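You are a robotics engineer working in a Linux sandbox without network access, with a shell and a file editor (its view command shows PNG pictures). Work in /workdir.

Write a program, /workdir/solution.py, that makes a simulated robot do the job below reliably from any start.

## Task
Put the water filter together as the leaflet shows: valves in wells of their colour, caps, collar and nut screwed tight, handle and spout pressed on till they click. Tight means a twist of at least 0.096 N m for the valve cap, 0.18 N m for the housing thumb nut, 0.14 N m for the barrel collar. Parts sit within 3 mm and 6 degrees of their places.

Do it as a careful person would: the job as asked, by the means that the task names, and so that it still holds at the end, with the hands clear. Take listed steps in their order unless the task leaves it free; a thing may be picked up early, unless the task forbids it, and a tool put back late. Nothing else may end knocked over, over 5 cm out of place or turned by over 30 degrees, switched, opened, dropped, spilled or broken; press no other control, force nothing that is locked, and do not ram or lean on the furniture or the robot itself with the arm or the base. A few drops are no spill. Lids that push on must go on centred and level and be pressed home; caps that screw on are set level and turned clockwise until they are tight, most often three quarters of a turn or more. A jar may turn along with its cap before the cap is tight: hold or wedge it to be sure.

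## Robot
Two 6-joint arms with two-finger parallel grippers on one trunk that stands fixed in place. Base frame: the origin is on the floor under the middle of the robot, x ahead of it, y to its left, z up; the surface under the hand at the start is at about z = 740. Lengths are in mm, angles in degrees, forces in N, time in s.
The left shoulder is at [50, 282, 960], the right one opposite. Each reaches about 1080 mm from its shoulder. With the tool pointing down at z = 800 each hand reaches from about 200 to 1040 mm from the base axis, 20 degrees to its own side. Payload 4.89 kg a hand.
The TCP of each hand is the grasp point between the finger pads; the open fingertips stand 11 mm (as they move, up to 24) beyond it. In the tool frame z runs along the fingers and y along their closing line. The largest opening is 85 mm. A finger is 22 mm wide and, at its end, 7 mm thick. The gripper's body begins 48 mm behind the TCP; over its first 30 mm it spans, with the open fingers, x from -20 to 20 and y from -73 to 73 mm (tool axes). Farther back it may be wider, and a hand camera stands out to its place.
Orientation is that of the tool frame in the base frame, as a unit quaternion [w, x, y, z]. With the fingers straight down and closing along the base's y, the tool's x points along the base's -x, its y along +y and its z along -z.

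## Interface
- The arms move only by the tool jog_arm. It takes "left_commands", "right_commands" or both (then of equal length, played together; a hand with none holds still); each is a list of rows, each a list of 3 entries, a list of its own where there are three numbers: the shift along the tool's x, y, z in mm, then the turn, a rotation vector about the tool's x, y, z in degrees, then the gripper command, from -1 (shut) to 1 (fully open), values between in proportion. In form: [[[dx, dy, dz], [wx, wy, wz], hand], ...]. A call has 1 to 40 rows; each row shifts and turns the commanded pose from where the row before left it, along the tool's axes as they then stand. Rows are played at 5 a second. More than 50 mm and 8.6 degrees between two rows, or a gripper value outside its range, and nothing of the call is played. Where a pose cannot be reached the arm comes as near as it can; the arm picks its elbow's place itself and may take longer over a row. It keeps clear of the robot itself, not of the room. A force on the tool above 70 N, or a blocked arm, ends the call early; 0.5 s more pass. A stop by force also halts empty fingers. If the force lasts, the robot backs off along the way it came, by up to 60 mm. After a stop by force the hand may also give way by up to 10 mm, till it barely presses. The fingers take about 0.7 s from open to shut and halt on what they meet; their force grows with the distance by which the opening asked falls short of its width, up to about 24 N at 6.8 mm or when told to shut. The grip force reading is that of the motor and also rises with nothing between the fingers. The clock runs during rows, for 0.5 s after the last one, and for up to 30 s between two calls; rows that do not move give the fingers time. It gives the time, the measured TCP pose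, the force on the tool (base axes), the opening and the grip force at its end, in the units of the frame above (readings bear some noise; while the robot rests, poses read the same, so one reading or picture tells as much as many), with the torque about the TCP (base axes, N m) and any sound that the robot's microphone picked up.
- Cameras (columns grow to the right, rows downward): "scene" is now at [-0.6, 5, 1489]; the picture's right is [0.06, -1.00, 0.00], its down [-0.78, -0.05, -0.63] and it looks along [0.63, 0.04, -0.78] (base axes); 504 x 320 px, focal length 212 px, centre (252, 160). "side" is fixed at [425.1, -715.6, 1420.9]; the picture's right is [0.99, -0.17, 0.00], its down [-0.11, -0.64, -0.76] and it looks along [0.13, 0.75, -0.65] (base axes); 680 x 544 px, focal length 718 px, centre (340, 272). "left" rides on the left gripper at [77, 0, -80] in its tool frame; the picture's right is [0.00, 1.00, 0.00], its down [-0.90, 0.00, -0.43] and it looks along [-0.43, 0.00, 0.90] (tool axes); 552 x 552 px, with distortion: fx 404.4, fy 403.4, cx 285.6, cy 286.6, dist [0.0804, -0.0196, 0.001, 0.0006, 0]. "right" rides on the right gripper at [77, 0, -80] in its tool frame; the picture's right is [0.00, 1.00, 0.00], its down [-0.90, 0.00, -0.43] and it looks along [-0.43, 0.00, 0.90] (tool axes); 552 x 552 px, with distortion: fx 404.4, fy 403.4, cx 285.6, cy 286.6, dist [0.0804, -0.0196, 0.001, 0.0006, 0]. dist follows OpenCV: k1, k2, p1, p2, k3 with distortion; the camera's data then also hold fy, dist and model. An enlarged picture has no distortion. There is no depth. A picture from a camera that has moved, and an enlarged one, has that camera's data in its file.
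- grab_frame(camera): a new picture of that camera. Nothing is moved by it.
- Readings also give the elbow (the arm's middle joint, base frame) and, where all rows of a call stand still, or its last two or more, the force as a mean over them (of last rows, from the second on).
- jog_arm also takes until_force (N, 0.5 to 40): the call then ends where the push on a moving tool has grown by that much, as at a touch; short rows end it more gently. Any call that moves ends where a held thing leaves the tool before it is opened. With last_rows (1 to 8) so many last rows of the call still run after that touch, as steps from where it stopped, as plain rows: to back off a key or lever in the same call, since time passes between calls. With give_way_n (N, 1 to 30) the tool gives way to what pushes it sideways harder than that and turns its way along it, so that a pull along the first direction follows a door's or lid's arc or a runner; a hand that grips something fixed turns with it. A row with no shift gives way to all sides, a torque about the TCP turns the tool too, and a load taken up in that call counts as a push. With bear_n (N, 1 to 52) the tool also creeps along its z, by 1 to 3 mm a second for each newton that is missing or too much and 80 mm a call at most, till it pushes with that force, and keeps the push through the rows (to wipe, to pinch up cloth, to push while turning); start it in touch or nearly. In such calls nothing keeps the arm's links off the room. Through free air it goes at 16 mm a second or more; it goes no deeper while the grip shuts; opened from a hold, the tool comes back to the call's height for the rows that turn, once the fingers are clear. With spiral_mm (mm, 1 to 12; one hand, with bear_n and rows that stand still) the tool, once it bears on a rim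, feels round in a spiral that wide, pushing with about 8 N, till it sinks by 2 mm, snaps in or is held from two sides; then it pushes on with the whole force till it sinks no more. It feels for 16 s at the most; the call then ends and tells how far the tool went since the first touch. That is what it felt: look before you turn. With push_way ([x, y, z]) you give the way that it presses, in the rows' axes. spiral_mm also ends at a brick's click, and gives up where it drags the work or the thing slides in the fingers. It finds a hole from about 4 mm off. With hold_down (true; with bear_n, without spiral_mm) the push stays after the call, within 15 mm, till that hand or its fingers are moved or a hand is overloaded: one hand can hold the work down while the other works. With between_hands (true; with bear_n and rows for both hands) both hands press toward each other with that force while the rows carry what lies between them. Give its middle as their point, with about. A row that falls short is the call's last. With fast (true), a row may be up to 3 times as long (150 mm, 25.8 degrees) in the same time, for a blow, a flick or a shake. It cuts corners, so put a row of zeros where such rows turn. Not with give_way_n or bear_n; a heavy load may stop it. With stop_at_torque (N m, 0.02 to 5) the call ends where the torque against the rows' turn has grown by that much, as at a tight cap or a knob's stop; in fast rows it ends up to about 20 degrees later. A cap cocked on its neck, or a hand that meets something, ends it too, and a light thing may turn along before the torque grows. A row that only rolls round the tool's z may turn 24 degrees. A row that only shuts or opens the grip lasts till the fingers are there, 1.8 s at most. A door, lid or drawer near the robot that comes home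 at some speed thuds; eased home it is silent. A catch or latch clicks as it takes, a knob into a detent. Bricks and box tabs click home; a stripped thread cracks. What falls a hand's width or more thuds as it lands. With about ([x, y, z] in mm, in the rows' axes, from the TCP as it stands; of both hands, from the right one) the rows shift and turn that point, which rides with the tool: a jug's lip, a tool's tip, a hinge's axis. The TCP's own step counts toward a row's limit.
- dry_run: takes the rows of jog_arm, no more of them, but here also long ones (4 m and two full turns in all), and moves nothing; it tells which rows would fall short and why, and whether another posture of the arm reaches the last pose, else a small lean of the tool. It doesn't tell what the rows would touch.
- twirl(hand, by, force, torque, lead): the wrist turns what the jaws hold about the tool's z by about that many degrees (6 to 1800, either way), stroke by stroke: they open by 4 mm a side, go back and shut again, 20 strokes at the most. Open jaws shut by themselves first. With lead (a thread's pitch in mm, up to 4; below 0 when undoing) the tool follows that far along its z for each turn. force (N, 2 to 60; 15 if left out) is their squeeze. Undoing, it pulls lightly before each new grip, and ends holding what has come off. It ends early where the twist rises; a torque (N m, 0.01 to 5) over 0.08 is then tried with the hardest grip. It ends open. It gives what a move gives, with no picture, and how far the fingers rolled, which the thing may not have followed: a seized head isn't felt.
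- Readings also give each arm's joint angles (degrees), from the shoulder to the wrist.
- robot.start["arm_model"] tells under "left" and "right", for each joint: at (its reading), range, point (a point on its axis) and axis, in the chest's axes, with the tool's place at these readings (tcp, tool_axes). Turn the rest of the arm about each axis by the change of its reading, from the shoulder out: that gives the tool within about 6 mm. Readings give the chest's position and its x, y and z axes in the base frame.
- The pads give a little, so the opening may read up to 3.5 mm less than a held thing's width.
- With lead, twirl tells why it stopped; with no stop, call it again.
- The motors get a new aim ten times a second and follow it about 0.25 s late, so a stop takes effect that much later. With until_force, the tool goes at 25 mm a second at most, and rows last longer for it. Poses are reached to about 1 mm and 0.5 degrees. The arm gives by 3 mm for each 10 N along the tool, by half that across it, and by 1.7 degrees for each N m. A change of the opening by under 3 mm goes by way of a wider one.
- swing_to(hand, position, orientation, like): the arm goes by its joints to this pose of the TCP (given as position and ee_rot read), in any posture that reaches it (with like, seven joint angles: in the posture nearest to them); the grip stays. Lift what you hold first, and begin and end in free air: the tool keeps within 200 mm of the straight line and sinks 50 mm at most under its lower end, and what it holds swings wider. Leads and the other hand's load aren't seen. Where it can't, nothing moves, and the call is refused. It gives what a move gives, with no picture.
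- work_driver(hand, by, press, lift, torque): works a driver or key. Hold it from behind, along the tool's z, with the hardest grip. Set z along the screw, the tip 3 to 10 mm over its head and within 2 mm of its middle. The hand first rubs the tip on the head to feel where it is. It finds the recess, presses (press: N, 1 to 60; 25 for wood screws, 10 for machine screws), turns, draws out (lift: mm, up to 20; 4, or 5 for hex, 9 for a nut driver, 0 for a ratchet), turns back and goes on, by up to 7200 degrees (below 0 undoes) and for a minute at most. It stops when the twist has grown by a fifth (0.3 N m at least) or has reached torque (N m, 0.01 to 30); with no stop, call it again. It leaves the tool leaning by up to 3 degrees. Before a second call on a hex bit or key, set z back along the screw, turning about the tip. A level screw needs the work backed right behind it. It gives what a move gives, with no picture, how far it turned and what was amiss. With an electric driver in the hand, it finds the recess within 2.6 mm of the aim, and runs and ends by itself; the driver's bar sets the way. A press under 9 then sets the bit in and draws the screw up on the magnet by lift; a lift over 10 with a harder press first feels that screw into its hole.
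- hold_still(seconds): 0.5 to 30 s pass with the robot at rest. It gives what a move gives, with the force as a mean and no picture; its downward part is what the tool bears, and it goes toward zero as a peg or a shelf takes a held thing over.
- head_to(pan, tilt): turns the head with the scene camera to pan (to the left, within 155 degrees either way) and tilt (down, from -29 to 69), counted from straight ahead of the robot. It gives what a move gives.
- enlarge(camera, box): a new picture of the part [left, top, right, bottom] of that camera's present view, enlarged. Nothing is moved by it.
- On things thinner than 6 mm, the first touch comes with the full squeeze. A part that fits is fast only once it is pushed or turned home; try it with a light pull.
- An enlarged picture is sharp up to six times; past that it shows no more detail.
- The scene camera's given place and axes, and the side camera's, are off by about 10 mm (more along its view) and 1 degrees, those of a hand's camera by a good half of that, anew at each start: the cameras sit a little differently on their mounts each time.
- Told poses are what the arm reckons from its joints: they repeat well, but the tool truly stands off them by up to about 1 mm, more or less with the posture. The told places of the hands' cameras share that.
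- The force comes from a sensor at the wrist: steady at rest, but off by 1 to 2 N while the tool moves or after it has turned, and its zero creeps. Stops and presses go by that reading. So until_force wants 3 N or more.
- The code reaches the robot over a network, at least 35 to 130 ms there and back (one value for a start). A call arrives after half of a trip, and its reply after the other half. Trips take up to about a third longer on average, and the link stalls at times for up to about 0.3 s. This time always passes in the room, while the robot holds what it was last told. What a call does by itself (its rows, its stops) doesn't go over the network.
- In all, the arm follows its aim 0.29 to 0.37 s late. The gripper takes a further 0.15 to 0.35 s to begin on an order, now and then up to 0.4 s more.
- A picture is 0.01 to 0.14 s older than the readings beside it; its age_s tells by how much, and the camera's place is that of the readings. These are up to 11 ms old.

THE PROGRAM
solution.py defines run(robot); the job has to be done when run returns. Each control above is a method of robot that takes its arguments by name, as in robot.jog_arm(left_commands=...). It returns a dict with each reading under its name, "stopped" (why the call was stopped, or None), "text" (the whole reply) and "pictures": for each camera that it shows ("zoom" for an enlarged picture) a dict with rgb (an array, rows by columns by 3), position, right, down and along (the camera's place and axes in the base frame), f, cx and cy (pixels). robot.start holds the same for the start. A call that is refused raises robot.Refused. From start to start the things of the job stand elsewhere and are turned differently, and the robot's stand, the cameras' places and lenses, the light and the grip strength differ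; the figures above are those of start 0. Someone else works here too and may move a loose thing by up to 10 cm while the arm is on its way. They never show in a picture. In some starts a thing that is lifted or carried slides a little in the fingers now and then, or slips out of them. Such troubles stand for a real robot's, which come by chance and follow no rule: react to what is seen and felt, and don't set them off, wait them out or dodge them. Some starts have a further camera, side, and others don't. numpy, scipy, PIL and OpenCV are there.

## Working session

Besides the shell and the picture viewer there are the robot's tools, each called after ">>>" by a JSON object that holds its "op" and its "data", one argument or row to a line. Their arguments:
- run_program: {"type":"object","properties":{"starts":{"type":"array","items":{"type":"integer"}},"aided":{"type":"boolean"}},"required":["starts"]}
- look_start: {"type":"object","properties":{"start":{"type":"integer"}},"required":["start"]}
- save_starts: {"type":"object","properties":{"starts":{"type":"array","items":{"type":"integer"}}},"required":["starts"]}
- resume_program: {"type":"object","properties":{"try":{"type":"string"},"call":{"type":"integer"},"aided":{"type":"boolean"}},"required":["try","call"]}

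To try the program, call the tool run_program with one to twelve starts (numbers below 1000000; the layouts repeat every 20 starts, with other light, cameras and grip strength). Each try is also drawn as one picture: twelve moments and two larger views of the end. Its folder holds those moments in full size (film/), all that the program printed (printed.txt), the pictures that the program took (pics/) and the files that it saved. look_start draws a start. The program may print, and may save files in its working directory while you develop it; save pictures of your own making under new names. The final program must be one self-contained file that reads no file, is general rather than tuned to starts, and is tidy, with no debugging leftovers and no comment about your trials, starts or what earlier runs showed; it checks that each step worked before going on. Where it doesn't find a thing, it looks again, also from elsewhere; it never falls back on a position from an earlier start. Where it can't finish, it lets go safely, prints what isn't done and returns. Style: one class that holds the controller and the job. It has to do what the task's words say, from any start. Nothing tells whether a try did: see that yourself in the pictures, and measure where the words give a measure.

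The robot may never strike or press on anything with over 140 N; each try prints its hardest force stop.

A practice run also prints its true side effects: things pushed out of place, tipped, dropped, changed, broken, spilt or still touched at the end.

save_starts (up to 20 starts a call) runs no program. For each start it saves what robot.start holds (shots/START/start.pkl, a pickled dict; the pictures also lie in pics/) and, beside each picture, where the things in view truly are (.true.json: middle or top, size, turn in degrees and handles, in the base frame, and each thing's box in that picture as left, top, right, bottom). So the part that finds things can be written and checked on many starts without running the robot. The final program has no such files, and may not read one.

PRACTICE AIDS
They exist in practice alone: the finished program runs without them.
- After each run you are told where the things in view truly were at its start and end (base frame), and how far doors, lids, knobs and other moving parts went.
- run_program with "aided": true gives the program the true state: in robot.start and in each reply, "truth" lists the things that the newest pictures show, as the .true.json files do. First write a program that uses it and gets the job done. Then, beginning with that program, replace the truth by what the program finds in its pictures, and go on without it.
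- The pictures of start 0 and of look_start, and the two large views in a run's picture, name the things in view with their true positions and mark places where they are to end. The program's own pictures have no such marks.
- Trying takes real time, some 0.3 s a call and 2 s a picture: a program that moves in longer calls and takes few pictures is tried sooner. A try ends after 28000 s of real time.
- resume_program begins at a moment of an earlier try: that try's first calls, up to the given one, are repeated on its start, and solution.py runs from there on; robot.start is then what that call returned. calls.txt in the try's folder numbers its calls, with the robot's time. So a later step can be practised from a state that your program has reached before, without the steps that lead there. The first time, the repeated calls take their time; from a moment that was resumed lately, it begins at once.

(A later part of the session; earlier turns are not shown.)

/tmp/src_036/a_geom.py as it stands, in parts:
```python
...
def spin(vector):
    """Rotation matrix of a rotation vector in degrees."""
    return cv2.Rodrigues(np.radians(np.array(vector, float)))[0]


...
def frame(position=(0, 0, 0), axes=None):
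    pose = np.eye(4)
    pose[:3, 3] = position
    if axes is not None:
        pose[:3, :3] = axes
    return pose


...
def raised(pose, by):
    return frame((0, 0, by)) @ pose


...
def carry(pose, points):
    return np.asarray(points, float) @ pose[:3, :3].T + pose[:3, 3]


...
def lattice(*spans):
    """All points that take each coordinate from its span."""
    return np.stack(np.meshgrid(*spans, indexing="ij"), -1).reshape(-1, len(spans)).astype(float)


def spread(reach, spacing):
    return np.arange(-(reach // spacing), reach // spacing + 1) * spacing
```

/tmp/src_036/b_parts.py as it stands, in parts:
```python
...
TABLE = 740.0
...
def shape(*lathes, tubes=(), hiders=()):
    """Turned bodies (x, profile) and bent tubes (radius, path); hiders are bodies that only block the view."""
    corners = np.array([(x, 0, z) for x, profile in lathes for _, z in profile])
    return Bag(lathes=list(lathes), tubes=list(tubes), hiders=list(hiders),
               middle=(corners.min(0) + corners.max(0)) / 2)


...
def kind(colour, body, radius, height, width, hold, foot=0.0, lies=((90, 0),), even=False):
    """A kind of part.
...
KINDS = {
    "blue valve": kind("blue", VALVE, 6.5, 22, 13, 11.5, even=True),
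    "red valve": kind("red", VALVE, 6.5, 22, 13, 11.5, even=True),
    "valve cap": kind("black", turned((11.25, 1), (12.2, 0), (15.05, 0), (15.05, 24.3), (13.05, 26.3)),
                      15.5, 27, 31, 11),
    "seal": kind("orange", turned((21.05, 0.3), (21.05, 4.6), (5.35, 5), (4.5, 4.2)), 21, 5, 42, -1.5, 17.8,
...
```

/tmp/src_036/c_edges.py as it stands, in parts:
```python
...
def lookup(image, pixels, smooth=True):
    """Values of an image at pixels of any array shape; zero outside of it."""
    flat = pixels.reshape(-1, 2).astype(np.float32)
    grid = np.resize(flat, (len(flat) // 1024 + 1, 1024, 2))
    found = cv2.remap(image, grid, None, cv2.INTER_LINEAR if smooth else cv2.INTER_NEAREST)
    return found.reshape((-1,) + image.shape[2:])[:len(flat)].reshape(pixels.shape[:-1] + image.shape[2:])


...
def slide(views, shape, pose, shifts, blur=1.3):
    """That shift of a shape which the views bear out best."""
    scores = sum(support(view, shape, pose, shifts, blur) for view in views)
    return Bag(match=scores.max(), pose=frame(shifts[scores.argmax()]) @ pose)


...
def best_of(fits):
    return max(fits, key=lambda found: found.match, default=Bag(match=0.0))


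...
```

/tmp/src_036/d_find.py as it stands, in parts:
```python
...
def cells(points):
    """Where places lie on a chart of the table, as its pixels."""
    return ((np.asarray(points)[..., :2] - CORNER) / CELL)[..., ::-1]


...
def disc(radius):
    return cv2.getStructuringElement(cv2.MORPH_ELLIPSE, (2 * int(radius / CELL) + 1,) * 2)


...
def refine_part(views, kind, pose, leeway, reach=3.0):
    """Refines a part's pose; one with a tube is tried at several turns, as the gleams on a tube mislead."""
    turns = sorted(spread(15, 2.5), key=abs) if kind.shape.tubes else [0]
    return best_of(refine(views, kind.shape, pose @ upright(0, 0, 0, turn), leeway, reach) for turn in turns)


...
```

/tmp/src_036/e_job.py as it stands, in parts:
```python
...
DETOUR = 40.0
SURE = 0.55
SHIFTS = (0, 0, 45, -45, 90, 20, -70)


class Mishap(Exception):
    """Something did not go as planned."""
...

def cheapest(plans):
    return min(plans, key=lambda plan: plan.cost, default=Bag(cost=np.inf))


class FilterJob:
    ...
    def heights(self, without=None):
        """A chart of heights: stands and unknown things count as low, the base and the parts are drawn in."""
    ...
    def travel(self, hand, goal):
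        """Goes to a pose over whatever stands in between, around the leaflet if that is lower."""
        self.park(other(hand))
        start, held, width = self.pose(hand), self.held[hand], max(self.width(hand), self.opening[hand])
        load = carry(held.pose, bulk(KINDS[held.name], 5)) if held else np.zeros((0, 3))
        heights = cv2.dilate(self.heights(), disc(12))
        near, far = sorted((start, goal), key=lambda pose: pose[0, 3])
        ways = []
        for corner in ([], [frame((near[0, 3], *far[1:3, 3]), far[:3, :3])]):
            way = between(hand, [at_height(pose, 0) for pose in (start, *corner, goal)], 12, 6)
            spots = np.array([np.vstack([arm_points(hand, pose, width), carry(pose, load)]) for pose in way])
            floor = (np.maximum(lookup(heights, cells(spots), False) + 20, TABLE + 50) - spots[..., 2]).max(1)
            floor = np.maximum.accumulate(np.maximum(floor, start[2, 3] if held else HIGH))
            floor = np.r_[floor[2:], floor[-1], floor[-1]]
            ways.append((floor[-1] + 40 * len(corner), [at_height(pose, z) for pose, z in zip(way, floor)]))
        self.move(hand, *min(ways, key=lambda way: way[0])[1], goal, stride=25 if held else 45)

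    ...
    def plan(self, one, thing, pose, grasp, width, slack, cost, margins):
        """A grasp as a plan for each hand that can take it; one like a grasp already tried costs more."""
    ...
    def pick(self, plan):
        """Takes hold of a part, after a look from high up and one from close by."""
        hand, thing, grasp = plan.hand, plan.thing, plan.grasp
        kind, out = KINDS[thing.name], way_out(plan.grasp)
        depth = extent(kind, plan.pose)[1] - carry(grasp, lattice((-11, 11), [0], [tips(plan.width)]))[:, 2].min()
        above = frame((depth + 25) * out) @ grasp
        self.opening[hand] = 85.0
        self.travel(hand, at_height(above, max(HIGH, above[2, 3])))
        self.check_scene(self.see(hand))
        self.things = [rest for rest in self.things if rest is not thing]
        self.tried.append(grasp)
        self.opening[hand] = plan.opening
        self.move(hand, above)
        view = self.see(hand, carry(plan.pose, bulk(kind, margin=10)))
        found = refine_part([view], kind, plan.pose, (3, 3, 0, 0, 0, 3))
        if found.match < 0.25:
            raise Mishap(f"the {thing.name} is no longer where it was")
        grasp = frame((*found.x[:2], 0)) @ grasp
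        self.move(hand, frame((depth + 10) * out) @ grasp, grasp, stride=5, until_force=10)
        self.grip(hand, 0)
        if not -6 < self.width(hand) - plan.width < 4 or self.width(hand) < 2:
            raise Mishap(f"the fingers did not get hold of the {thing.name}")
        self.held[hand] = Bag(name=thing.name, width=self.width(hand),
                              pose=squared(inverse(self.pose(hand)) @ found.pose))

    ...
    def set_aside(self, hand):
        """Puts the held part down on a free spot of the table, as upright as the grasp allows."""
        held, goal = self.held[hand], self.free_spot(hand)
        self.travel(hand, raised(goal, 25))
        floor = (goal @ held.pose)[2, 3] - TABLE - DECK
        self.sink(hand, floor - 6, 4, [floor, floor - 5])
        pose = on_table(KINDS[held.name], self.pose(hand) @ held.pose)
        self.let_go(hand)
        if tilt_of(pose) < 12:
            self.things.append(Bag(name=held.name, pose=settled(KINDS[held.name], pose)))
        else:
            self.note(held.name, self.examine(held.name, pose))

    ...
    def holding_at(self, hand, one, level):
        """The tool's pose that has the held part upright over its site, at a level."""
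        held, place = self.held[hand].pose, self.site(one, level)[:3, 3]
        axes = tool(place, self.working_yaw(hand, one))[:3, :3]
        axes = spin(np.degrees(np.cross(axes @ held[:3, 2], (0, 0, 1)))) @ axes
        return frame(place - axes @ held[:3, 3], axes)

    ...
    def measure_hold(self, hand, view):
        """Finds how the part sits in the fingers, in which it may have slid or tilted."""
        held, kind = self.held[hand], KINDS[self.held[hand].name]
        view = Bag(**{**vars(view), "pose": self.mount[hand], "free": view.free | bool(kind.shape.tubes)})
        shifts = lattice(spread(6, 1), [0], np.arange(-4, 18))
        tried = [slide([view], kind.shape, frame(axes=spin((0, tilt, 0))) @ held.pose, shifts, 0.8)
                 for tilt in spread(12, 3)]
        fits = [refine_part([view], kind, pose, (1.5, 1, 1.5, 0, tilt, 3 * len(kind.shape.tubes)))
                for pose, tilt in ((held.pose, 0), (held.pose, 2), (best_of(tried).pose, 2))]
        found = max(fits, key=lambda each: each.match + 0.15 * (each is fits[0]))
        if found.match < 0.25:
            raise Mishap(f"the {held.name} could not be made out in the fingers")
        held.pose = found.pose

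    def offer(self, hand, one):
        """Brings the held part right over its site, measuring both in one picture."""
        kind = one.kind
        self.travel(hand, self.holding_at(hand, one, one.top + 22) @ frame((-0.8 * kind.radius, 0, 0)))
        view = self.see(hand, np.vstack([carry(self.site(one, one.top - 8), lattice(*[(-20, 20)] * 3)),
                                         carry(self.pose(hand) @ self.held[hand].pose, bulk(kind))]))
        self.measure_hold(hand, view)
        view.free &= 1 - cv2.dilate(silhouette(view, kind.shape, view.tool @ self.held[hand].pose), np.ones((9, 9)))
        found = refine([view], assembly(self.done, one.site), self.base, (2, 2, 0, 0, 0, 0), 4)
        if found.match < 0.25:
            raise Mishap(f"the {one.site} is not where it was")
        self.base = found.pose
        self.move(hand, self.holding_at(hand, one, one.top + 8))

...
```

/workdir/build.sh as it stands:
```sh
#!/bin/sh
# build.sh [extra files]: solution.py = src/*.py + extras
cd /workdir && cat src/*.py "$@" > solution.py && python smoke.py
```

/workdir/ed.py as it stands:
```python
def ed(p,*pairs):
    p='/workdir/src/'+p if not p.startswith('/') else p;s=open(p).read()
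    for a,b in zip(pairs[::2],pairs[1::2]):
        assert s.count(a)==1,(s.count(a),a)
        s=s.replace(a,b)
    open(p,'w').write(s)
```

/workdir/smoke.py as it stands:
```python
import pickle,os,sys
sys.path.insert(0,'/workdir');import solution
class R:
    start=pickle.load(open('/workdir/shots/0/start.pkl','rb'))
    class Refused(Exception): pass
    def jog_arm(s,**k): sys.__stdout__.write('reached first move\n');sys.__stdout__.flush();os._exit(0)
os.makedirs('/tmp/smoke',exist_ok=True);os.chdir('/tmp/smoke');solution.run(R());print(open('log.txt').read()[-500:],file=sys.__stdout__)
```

View /workdir/v/m.png

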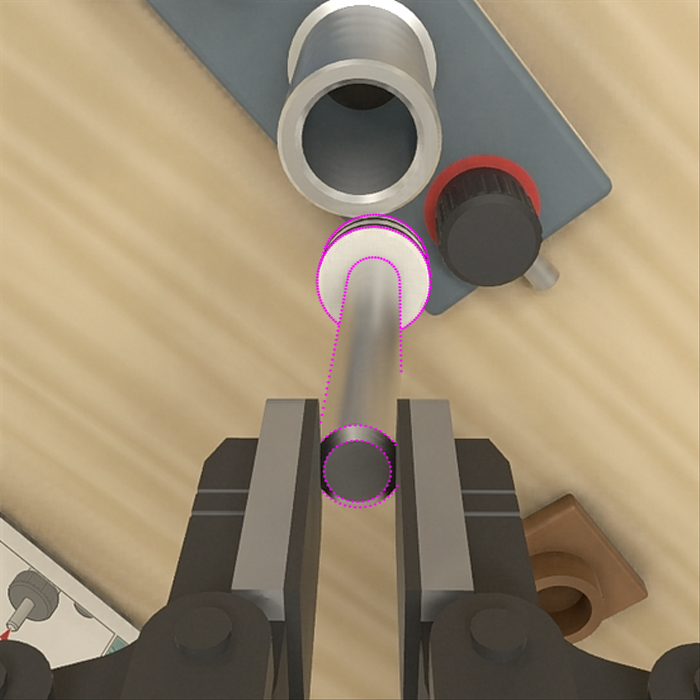

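```bash
cd /workdir && cat ed.py && python - <<'E'
from ed import ed
ed('e_job.py',
'''SURE = 0.55
''','''SURE = 0.55
SLIDE = 30.0
''',
'''def cheapest(plans):''','''def headroom(kind):
    """How high a part is carried over other things, so that it clears them even if it slides down in the fingers."""
    return max(22.0, min(kind.height - kind.hold, SLIDE) + 5)


def cheapest(plans):''',
'''        heights = cv2.dilate(self.heights(), disc(12))
''','''        heights = cv2.dilate(self.heights(), disc(12)) + (headroom(KINDS[held.name]) if held else 20)
''',
'''lookup(heights, cells(spots), False) + 20, TABLE + 50)''','''lookup(heights, cells(spots), False), TABLE + 50)''',
'''        found = refine_part([view], kind, plan.pose, (3, 3, 0, 0, 0, 3))
        if found.match < 0.25:
            raise Mishap(f"the {thing.name} is no longer where it was")
        grasp = frame((*found.x[:2], 0)) @ grasp
''','''        near = slide([view], kind.shape, plan.pose, lattice(spread(9, 1), spread(9, 1), [0]), 0.8)
        found = best_of(refine_part([view], kind, pose, (3, 3, 0, 0, 0, 3), reach)
                        for pose, reach in ((plan.pose, 3), (near.pose, 1.5)))
        if found.match < 0.25:
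            raise Mishap(f"the {thing.name} is no longer where it was")
        grasp = frame(carry(found.pose, kind.shape.middle) - carry(plan.pose, kind.shape.middle)) @ grasp
''',
'''        self.travel(hand, raised(goal, 25))
''','''        self.travel(hand, raised(goal, headroom(KINDS[held.name])))
''',
'''        shifts = lattice(spread(6, 1), [0], np.arange(-4, 18))
        tried = [slide([view], kind.shape, frame(axes=spin((0, tilt, 0))) @ held.pose, shifts, 0.8)
                 for tilt in spread(12, 3)]
        fits = [refine_part([view], kind, pose, (1.5, 1, 1.5, 0, tilt, 3 * len(kind.shape.tubes)))
                for pose, tilt in ((held.pose, 0), (held.pose, 2), (best_of(tried).pose, 2))]
        found = max(fits, key=lambda each: each.match + 0.15 * (each is fits[0]))
''','''        shifts = lattice(spread(6, 1), [0], np.arange(-4, headroom(kind) - 4))
        tried = {tilt: slide([view], kind.shape, frame(axes=spin((0, tilt, 0))) @ held.pose, shifts, 0.8)
                 for tilt in spread(12, 3)}
        straight, tilted = (best_of(refine_part([view], kind, pose, (1.5, 1, 1.5, 0, tilt, 3 * len(kind.shape.tubes)))
                                    for pose in (held.pose, near.pose))
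                            for near, tilt in ((tried[0], 0), (best_of(tried.values()), 2)))
        found = tilted if tilted.match > straight.match + 0.15 else straight
''',
'''        self.travel(hand, self.holding_at(hand, one, one.top + 22) @ frame((-0.8 * kind.radius, 0, 0)))
''','''        self.travel(hand, self.holding_at(hand, one, one.top + headroom(kind)) @ frame((-0.8 * kind.radius, 0, 0)))
''')
E
awk 'length>120' src/*.py; ./build.sh; grep -n -B2 -A60 '===== spout' runs/036_start238/log.txt | grep -v 'pic ' | cut -c1-230 | head -70
```

```text
def ed(p,*pairs):
    p='/workdir/src/'+p if not p.startswith('/') else p;s=open(p).read()
    for a,b in zip(pairs[::2],pairs[1::2]):
        assert s.count(a)==1,(s.count(a),a)
        s=s.replace(a,b)
    open(p,'w').write(s)
reached first move
736-  fit inspect [ 0.09  0.15 -0.   -0.   -0.   -0.05] m 0.73 sh 0.77
737-  fit inspect [-0.25  0.   -0.21 -0.    0.   -0.  ] m 0.72 sh 1.00
738:===== spout nipple
739-plan right spout [360.8 -52.1 740. ] tilt 0 aim -65 head 140 cost 6.2 open 39 lean 0 w 23
740-#643 1038.1 l move<soar<park 15 [ 399.7  482.2 1090.9]  F [-0.9, 0.3, 0.6] T [-0.05, -0.13, 0.01] w 55.6 0.1 j6 -33.0 
741-#644 1041.9 r move<travel<pick 15 [361.  -51.9 955.6]  F [0.9, 0.1, -2.9] T [0.15, 0.05, 0.03] w 85.2 0.1 j6 74.8 
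743-#646 1043.7 r move<pick<pick 5 [361.5 -51.9 851. ]  F [0.5, 0.5, -2.7] T [0.11, 0.03, 0.05] w 39.2 0.0 j6 74.5 
745-  fit pick [ 0.13 -0.25  0.   -0.   -0.   -0.16] m 0.71 sh 1.00
746-#648 1048.3 r move<pick<pick 18 [361.  -51.9 774. ]  F [-0.2, 0.2, 0.7] T [-0.03, -0.03, -0.01] w 39.2 0.0 j6 74.9 
747-#649 1049.8 r grip<pick<pick 1 [361.  -51.9 774. ]  F [-0.1, 0.3, 0.5] T [-0.03, 0.01, -0.01] w 22.8 35.6 j6 74.9 
748-#650 1051.5 r move<fetch 5 [361.  -52.1 798.9] L[ -79.  -212.2   -1.1] F [0.2, -0.4, -0.1] T [0.05, 0.01, -0.04] w 22.8 35.9 j6 74.9 
749-#651 1055.7 r move<travel<offer 20 [117.94 -46.2  114.9 ] L[ -9.5 -45.8  54.9] F [0.6, 0.4, 2.7] T [-0.2, 0.11, -0.06] w 0.0 28.1 j6 -72.8 stopped in row 18 (right hand): the held thing left the tool; the commanded pose is now
750-MISHAP the spout slipped out of the fingers
751-#652 1057.0 r grip<let_go<back_out 1 [ 527.9 -118.   855.3]  F [-0.8, 0.1, 2.5] T [-0.15, -0.06, -0.06] w 14.0 0.0 j6 -72.8 
752-#653 1059.2 r move<let_go<back_out 7 [ 527.7 -118.1  964.8]  F [-0.2, 0.3, 2.5] T [-0.19, 0.01, -0.09] w 14.0 0.1 j6 -72.8 
753---- survey
754-#654 1062.7 r move<soar<park 14 [ 401.1 -483.4 1090.3]  F [0.0, 0.4, 0.8] T [-0.1, 0.01, -0.04] w 84.8 0.1 j6 -33.3 
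755-#655 1065.4 l move<soar<sweep 10 [ 699.4  370.5 1089.9]  F [-1.7, 1.6, 0.7] T [-0.24, -0.26, 0.09] w 85.2 0.2 j6 -6.8 
757-#657 1068.3 l move<soar<sweep 10 [ 700.3   89.7 1089.5]  F [-1.0, 2.2, 1.0] T [-0.31, -0.18, 0.11] w 85.2 0.1 j6 15.1 
759-#659 1070.9 l move<soar<sweep 9 [ 450.9   91.1 1090.3]  F [0.0, 1.1, -0.2] T [-0.12, -0.02, 0.11] w 85.2 0.0 j6 19.1 
761-#661 1073.8 l move<soar<sweep 10 [ 450.   369.8 1088.9]  F [-0.7, 1.5, 0.7] T [-0.2, -0.17, 0.15] w 85.2 0.2 j6 -9.2 
763-#663 1076.2 l move<soar<park 7 [ 399.7  483.2 1089.5]  F [-1.5, 0.4, 0.7] T [-0.05, -0.22, 0.02] w 85.2 0.0 j6 -33.4 
764-#664 1078.9 r move<soar<sweep 10 [ 700.1 -369.9 1088.6]  F [0.0, -0.1, 1.1] T [-0.04, -0.03, -0.05] w 84.8 0.0 j6 -6.8 
766-#666 1081.7 r move<soar<sweep 9 [ 700.7  -89.9 1091.6]  F [-0.3, 0.0, 0.7] T [-0.05, -0.06, -0.04] w 84.8 0.0 j6 14.7 
768-#668 1084.3 r move<soar<sweep 9 [ 449.9  -89.6 1090.7]  F [-0.2, 0.5, 1.0] T [-0.09, -0.06, -0.03] w 84.8 0.0 j6 19.1 
770-#670 1087.1 r move<soar<sweep 10 [ 449.2 -370.2 1090.5]  F [-0.1, 0.6, 1.3] T [-0.11, -0.05, 0.01] w 84.8 0.0 j6 -8.9 
772-#672 1102.7 r move<travel<surround 13 [600.6 -96.3 975.2]  F [0.6, -0.1, -1.5] T [0.07, 0.04, -0.02] w 84.8 0.1 j6 138.1 
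774-#674 1105.1 r move<travel<surround 8 [ 532.  -114.2  975.1]  F [-0.2, 0.2, 0.4] T [-0.03, -0.02, -0.03] w 84.8 0.1 j6 49.2 
776-#676 1107.6 r move<travel<surround 8 [ 551.6 -183.2  974.9]  F [-0.7, 0.6, 1.3] T [-0.2, -0.06, -0.06] w 84.8 0.1 j6 -48.6 
778-#678 1110.0 r move<travel<surround 8 [ 618.6 -163.2  974.7]  F [-1.0, -0.1, 2.3] T [-0.17, -0.08, -0.08] w 84.8 0.0 j6 -138.4 
780-on site? [ 497.  -174.4  749. ] tilt 89 aim 107 head 17
781-stock [('spout', array([ 497., -174.,  749.]), 89)] missing [] cpu 38
782-plan right spout [ 497.  -174.4  749. ] tilt 89 aim 107 head 17 cost 11.7 open 39 lean 39 w 23.0
783-#680 1144.0 r move<travel<pick 16 [ 489.6 -151.6  955. ]  F [1.5, -0.4, -1.7] T [-0.08, 0.11, -0.14] w 84.8 0.1 j6 110.6 
785-#682 1146.0 r move<pick<pick 6 [ 489.9 -149.4  811.6]  F [1.4, -0.4, -1.2] T [-0.09, 0.08, -0.1] w 38.8 0.0 j6 110.8 
787-  fit pick [-0.07  0.44  0.    0.    0.    0.55] m 0.43 sh 1.00
788-#684 1149.4 r move<pick<pick 12 [ 489.6 -150.4  767.2]  F [-0.6, -0.3, -0.3] T [0.01, -0.04, 0.05] w 38.8 0.0 j6 110.7 
789-#685 1150.7 r grip<pick<pick 1 [ 489.7 -150.4  767.3]  F [-0.4, -0.1, -0.4] T [-0.02, -0.05, 0.05] w 22.4 35.8 j6 110.5 
790-#686 1152.5 r move<fetch 5 [ 489.9 -150.3  791.7] L[ 45.1 -79.4   7.4] F [-0.2, 0.0, -0.7] T [-0.05, -0.03, -0.02] w 22.4 36.3 j6 110.5 
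791-#687 1158.3 r move<travel<set_aside 20 [412.5 147.7 847.3] L[-270.4 -139.3   56. ] F [-0.6, 1.8, 2.9] T [-0.13, 0.34, -0.19] w 22.4 36.3 j6 -77.1 
792-MISHAP the right hand did not get to its place (out of reach)
793-#688 1161.4 r move<back_out<persist 12 [412.3 148.  995.2] L[-270.5 -139.5  203.9] F [-0.4, 2.4, 2.2] T [-0.26, 0.29, -0.28] w 22.4 35.6 j6 -76.9 
794---- survey
795-#689 1165.9 r move<soar<park 19 [ 397.6 -482.5 1088.6] L[ 350.7 -179.9  292.9] F [-1.5, 0.9, 1.9] T [-0.15, -0.14, -0.04] w 22.0 36.2 j6 -33.5 
796-#690 1168.2 l move<soar<sweep 8 [ 655.   415.5 1089.9]  F [-1.1, 2.2, 0.9] T [-0.34, -0.18, 0.07] w 85.2 0.1 j6 -11.7 
798-#692 1170.9 l move<soar<sweep 9 [ 655.5  134.7 1091.5]  F [-1.3, 1.9, 1.6] T [-0.28, -0.21, 0.08] w 85.2 0.1 j6 13.4 
```

```bash
cd /workdir && sed -n '793,900p' runs/036_start238/log.txt | grep -v 'pic \|sweep\|park\|surround' | cut -c1-230 | head -70; grep -n '^ *687' runs/036_start238/calls.txt | cut -c1-400; grep -l 'out of reach' runs/0[13]*/log.txt
```

```text
#688 1161.4 r move<back_out<persist 12 [412.3 148.  995.2] L[-270.5 -139.5  203.9] F [-0.4, 2.4, 2.2] T [-0.26, 0.29, -0.28] w 22.4 35.6 j6 -76.9 
--- survey
#707 1206.0 r move<travel<set_aside 16 [ 451.  -401.   790.2] L[ 271.4 -147.8   -1. ] F [-2.4, 2.3, 2.3] T [-0.21, -0.42, 0.24] w 22.4 35.3 j6 -7.3 
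#708 1208.1 r sink<set_aside<survey 14 [ 450.5 -400.9  767.3] L[ 271.2 -148.3  -23.9] F [-0.4, -0.8, 0.6] T [0.09, -0.05, -0.08] w 22.4 35.8 j6 -7.3 stopped in row 8 (right hand): the force on the tool changed by as much as was as
#709 1209.4 r grip<let_go<set_aside 1 [ 450.5 -400.9  767.3]  F [-0.1, -0.7, 0.3] T [0.08, -0.04, -0.07] w 36.4 0.1 j6 -7.3 
#710 1212.3 r move<let_go<set_aside 11 [ 485.5 -400.6  964.3]  F [-0.3, -0.5, 0.0] T [0.07, -0.02, -0.06] w 36.4 0.0 j6 -6.8 
stock [('spout', array([ 433., -401.,  740.]), 0)] missing [] cpu 15
plan right spout [ 432.8 -400.7  740. ] tilt 0 aim 171 head 102 cost 6.1 open 39 lean 0 w 23
#711 1214.7 r move<travel<pick 8 [ 432.7 -400.8  956. ]  F [1.6, -1.8, -2.1] T [0.31, 0.15, 0.0] w 85.2 0.0 j6 59.7 
#713 1216.5 r move<pick<pick 5 [ 433.1 -401.4  850.4]  F [0.7, -2.0, -2.0] T [0.34, 0.03, 0.02] w 38.8 0.0 j6 60.3 
  fit pick [ 1.2  -0.34  0.    0.   -0.    2.54] m 0.18 sh 1.00
MISHAP the spout is no longer where it was
#715 1217.9 r grip<let_go<back_out 1 [ 433.2 -401.5  850.6]  F [0.5, -2.0, -2.1] T [0.35, 0.0, 0.03] w 38.8 0.0 j6 60.3 
#716 1220.0 r move<let_go<back_out 7 [ 432.9 -401.3  964.6]  F [0.5, -2.6, -2.8] T [0.41, 0.0, 0.01] w 38.8 0.1 j6 60.3 
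--- survey
on site? no
examine spout [ 439.  -399.3  740. ] tilt 1 aim -102 head 107
examined True [ 438.9 -400.4  739.9] tilt 0 aim -30 head 107 m 0.82
stock [('spout', array([ 439., -400.,  740.]), 0)] missing [] cpu 61
plan right spout [ 438.9 -400.4  740. ] tilt 0 aim -30 head 107 cost 6.3 open 23 lean 0 w 6.86
#751 1340.3 r move<travel<pick 4 [ 437.7 -395.2  955.1]  F [0.3, -2.2, 2.5] T [0.18, 0.02, -0.06] w 84.8 0.1 j6 -121.9 
#753 1342.2 r move<pick<pick 5 [ 437.2 -395.5  851.5]  F [0.2, -1.0, 1.6] T [0.01, 0.04, -0.04] w 22.4 0.0 j6 -122.1 
  fit pick [ 0.23 -0.48 -0.    0.    0.   -5.24] m 0.81 sh 1.00
#755 1346.2 r move<pick<pick 15 [ 438.3 -396.4  790.4]  F [0.7, -0.5, 0.4] T [0.05, 0.08, 0.01] w 22.4 0.1 j6 -121.6 
#756 1347.7 r grip<pick<pick 1 [ 438.3 -396.3  790.4]  F [0.4, -0.2, 0.1] T [0.01, 0.03, 0.0] w 6.8 35.2 j6 -121.6 
#757 1349.4 r move<fetch 5 [ 437.7 -396.1  815.4] L[ 270.6 -144.4   -1. ] F [-0.7, 0.0, -0.2] T [0.01, -0.1, -0.02] w 6.8 35.2 j6 -121.6 
#758 1358.7 r move<travel<set_aside 30 [448.3 240.4 812.4] L[-370.2 -120.7   -4. ] F [0.5, -0.7, -1.9] T [0.19, 0.05, 0.04] w 6.8 35.5 j6 49.3 
#759 1361.6 r sink<set_aside<fetch 14 [448.5 240.6 790.1] L[-370.2 -120.5  -26.3] F [-0.1, 0.7, 0.3] T [-0.11, -0.03, -0.02] w 6.8 35.6 j6 49.3 stopped in row 11 (right hand): the force on the tool changed by as much as was asked;
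#760 1362.9 r grip<let_go<set_aside 1 [448.5 240.5 790.1]  F [0.1, 0.7, 0.1] T [-0.11, 0.01, -0.02] w 20.8 0.1 j6 49.3 
#761 1365.4 r move<let_go<set_aside 9 [448.1 239.8 964.9]  F [0.1, -0.1, -0.4] T [0.02, 0.02, -0.01] w 20.8 0.1 j6 49.3 
plan right spout [443.8 240.6 740. ] tilt 0 aim 83 head 3 cost 8.1 open 39 lean 0 w 23
#762 1368.8 r move<travel<pick 13 [444.1 240.5 955.4]  F [-0.4, 0.5, 2.6] T [-0.2, -0.01, -0.06] w 84.8 0.1 j6 -132.9 
#764 1370.6 r move<pick<pick 5 [444.  240.8 850.2]  F [-0.3, 0.7, 2.3] T [-0.25, -0.02, -0.05] w 39.6 0.1 j6 -132.8 
  fit pick [ 0.5  -0.01 -0.   -0.    0.   -1.16] m 0.73 sh 1.00
#766 1375.2 r move<pick<pick 18 [444.3 240.7 774.1]  F [-0.1, 0.0, 0.4] T [0.02, 0.02, 0.01] w 39.6 0.1 j6 -132.8 
#767 1376.7 r grip<pick<pick 1 [444.3 240.7 774.2]  F [-0.1, -0.2, 0.7] T [0.04, 0.01, 0.01] w 22.8 36.2 j6 -132.7 
#768 1378.4 r move<fetch 5 [444.4 240.8 798.8] L[-370.2 -119.9   -1.4] F [-0.6, -0.3, 0.2] T [0.06, -0.06, -0.05] w 22.8 36.1 j6 -132.8 
#769 1383.9 r move<travel<offer 24 [119.23  -1.4   98.  ] L[-8.  -1.5 37.8] F [0.2, -0.3, -0.8] T [0.09, 0.03, 0.0] w 22.8 35.9 j6 -75.1 
  hold [-0.18 -0.21  0.51] [0.   0.   0.89]
  fit offer [ 0.04  0.3  -0.    0.    0.    0.  ] m 0.62 sh 1.00
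#771 1386.4 r move<offer 3 [127.16  -0.37  85.9 ] L[-0.2 -0.3 25.2] F [0.2, -0.5, -0.8] T [0.14, 0.04, 0.0] w 22.8 36.0 j6 -77.0 
#772 1387.7 r sink<lower<insert 3 [127.17  -0.17  81.8 ] L[-0.1 -0.1 21.1] F [0.0, 0.2, -0.2] T [-0.03, -0.02, 0.01] w 22.8 35.9 j6 -77.0 
#773 1390.6 r sink<lower<insert 12 [127.26  -0.48  64.5 ] L[-0.1 -0.5  3.8] F [-0.1, -0.2, -0.7] T [0.02, 0.1, -0.03] w 22.8 35.7 j6 -76.9 heard: snap | stopped in row 11 (right hand): the force on the tool changed by as much as w
#774 1391.9 r grip<let_go 1 [ 574.6 -126.   805.5]  F [-0.2, -0.3, -0.3] T [0.06, -0.01, 0.01] w 36.4 0.1 j6 -76.9 
#775 1394.4 r move<let_go 9 [ 574.  -126.1  964.4]  F [0.4, 0.1, -0.5] T [-0.01, 0.05, -0.03] w 36.4 0.0 j6 -76.9 
  fit inspect [-0.64 -0.24  0.    0.    0.    0.19] m 0.71 sh 0.66
  fit inspect [-0.52 -0.14  1.96 -0.   -0.   -0.  ] m 0.80 sh 1.00
687:687 1158.3 s jog_arm
runs/013_start5/log.txt
runs/013_start7/log.txt
runs/017_start1/log.txt
runs/018_start11/log.txt
runs/018_start12/log.txt
runs/018_start13/log.txt
runs/018_start14/log.txt
runs/036_start238/log.txt
```

```bash
cd /workdir && ./build.sh z_dev.py
```

```text
reached first move
```

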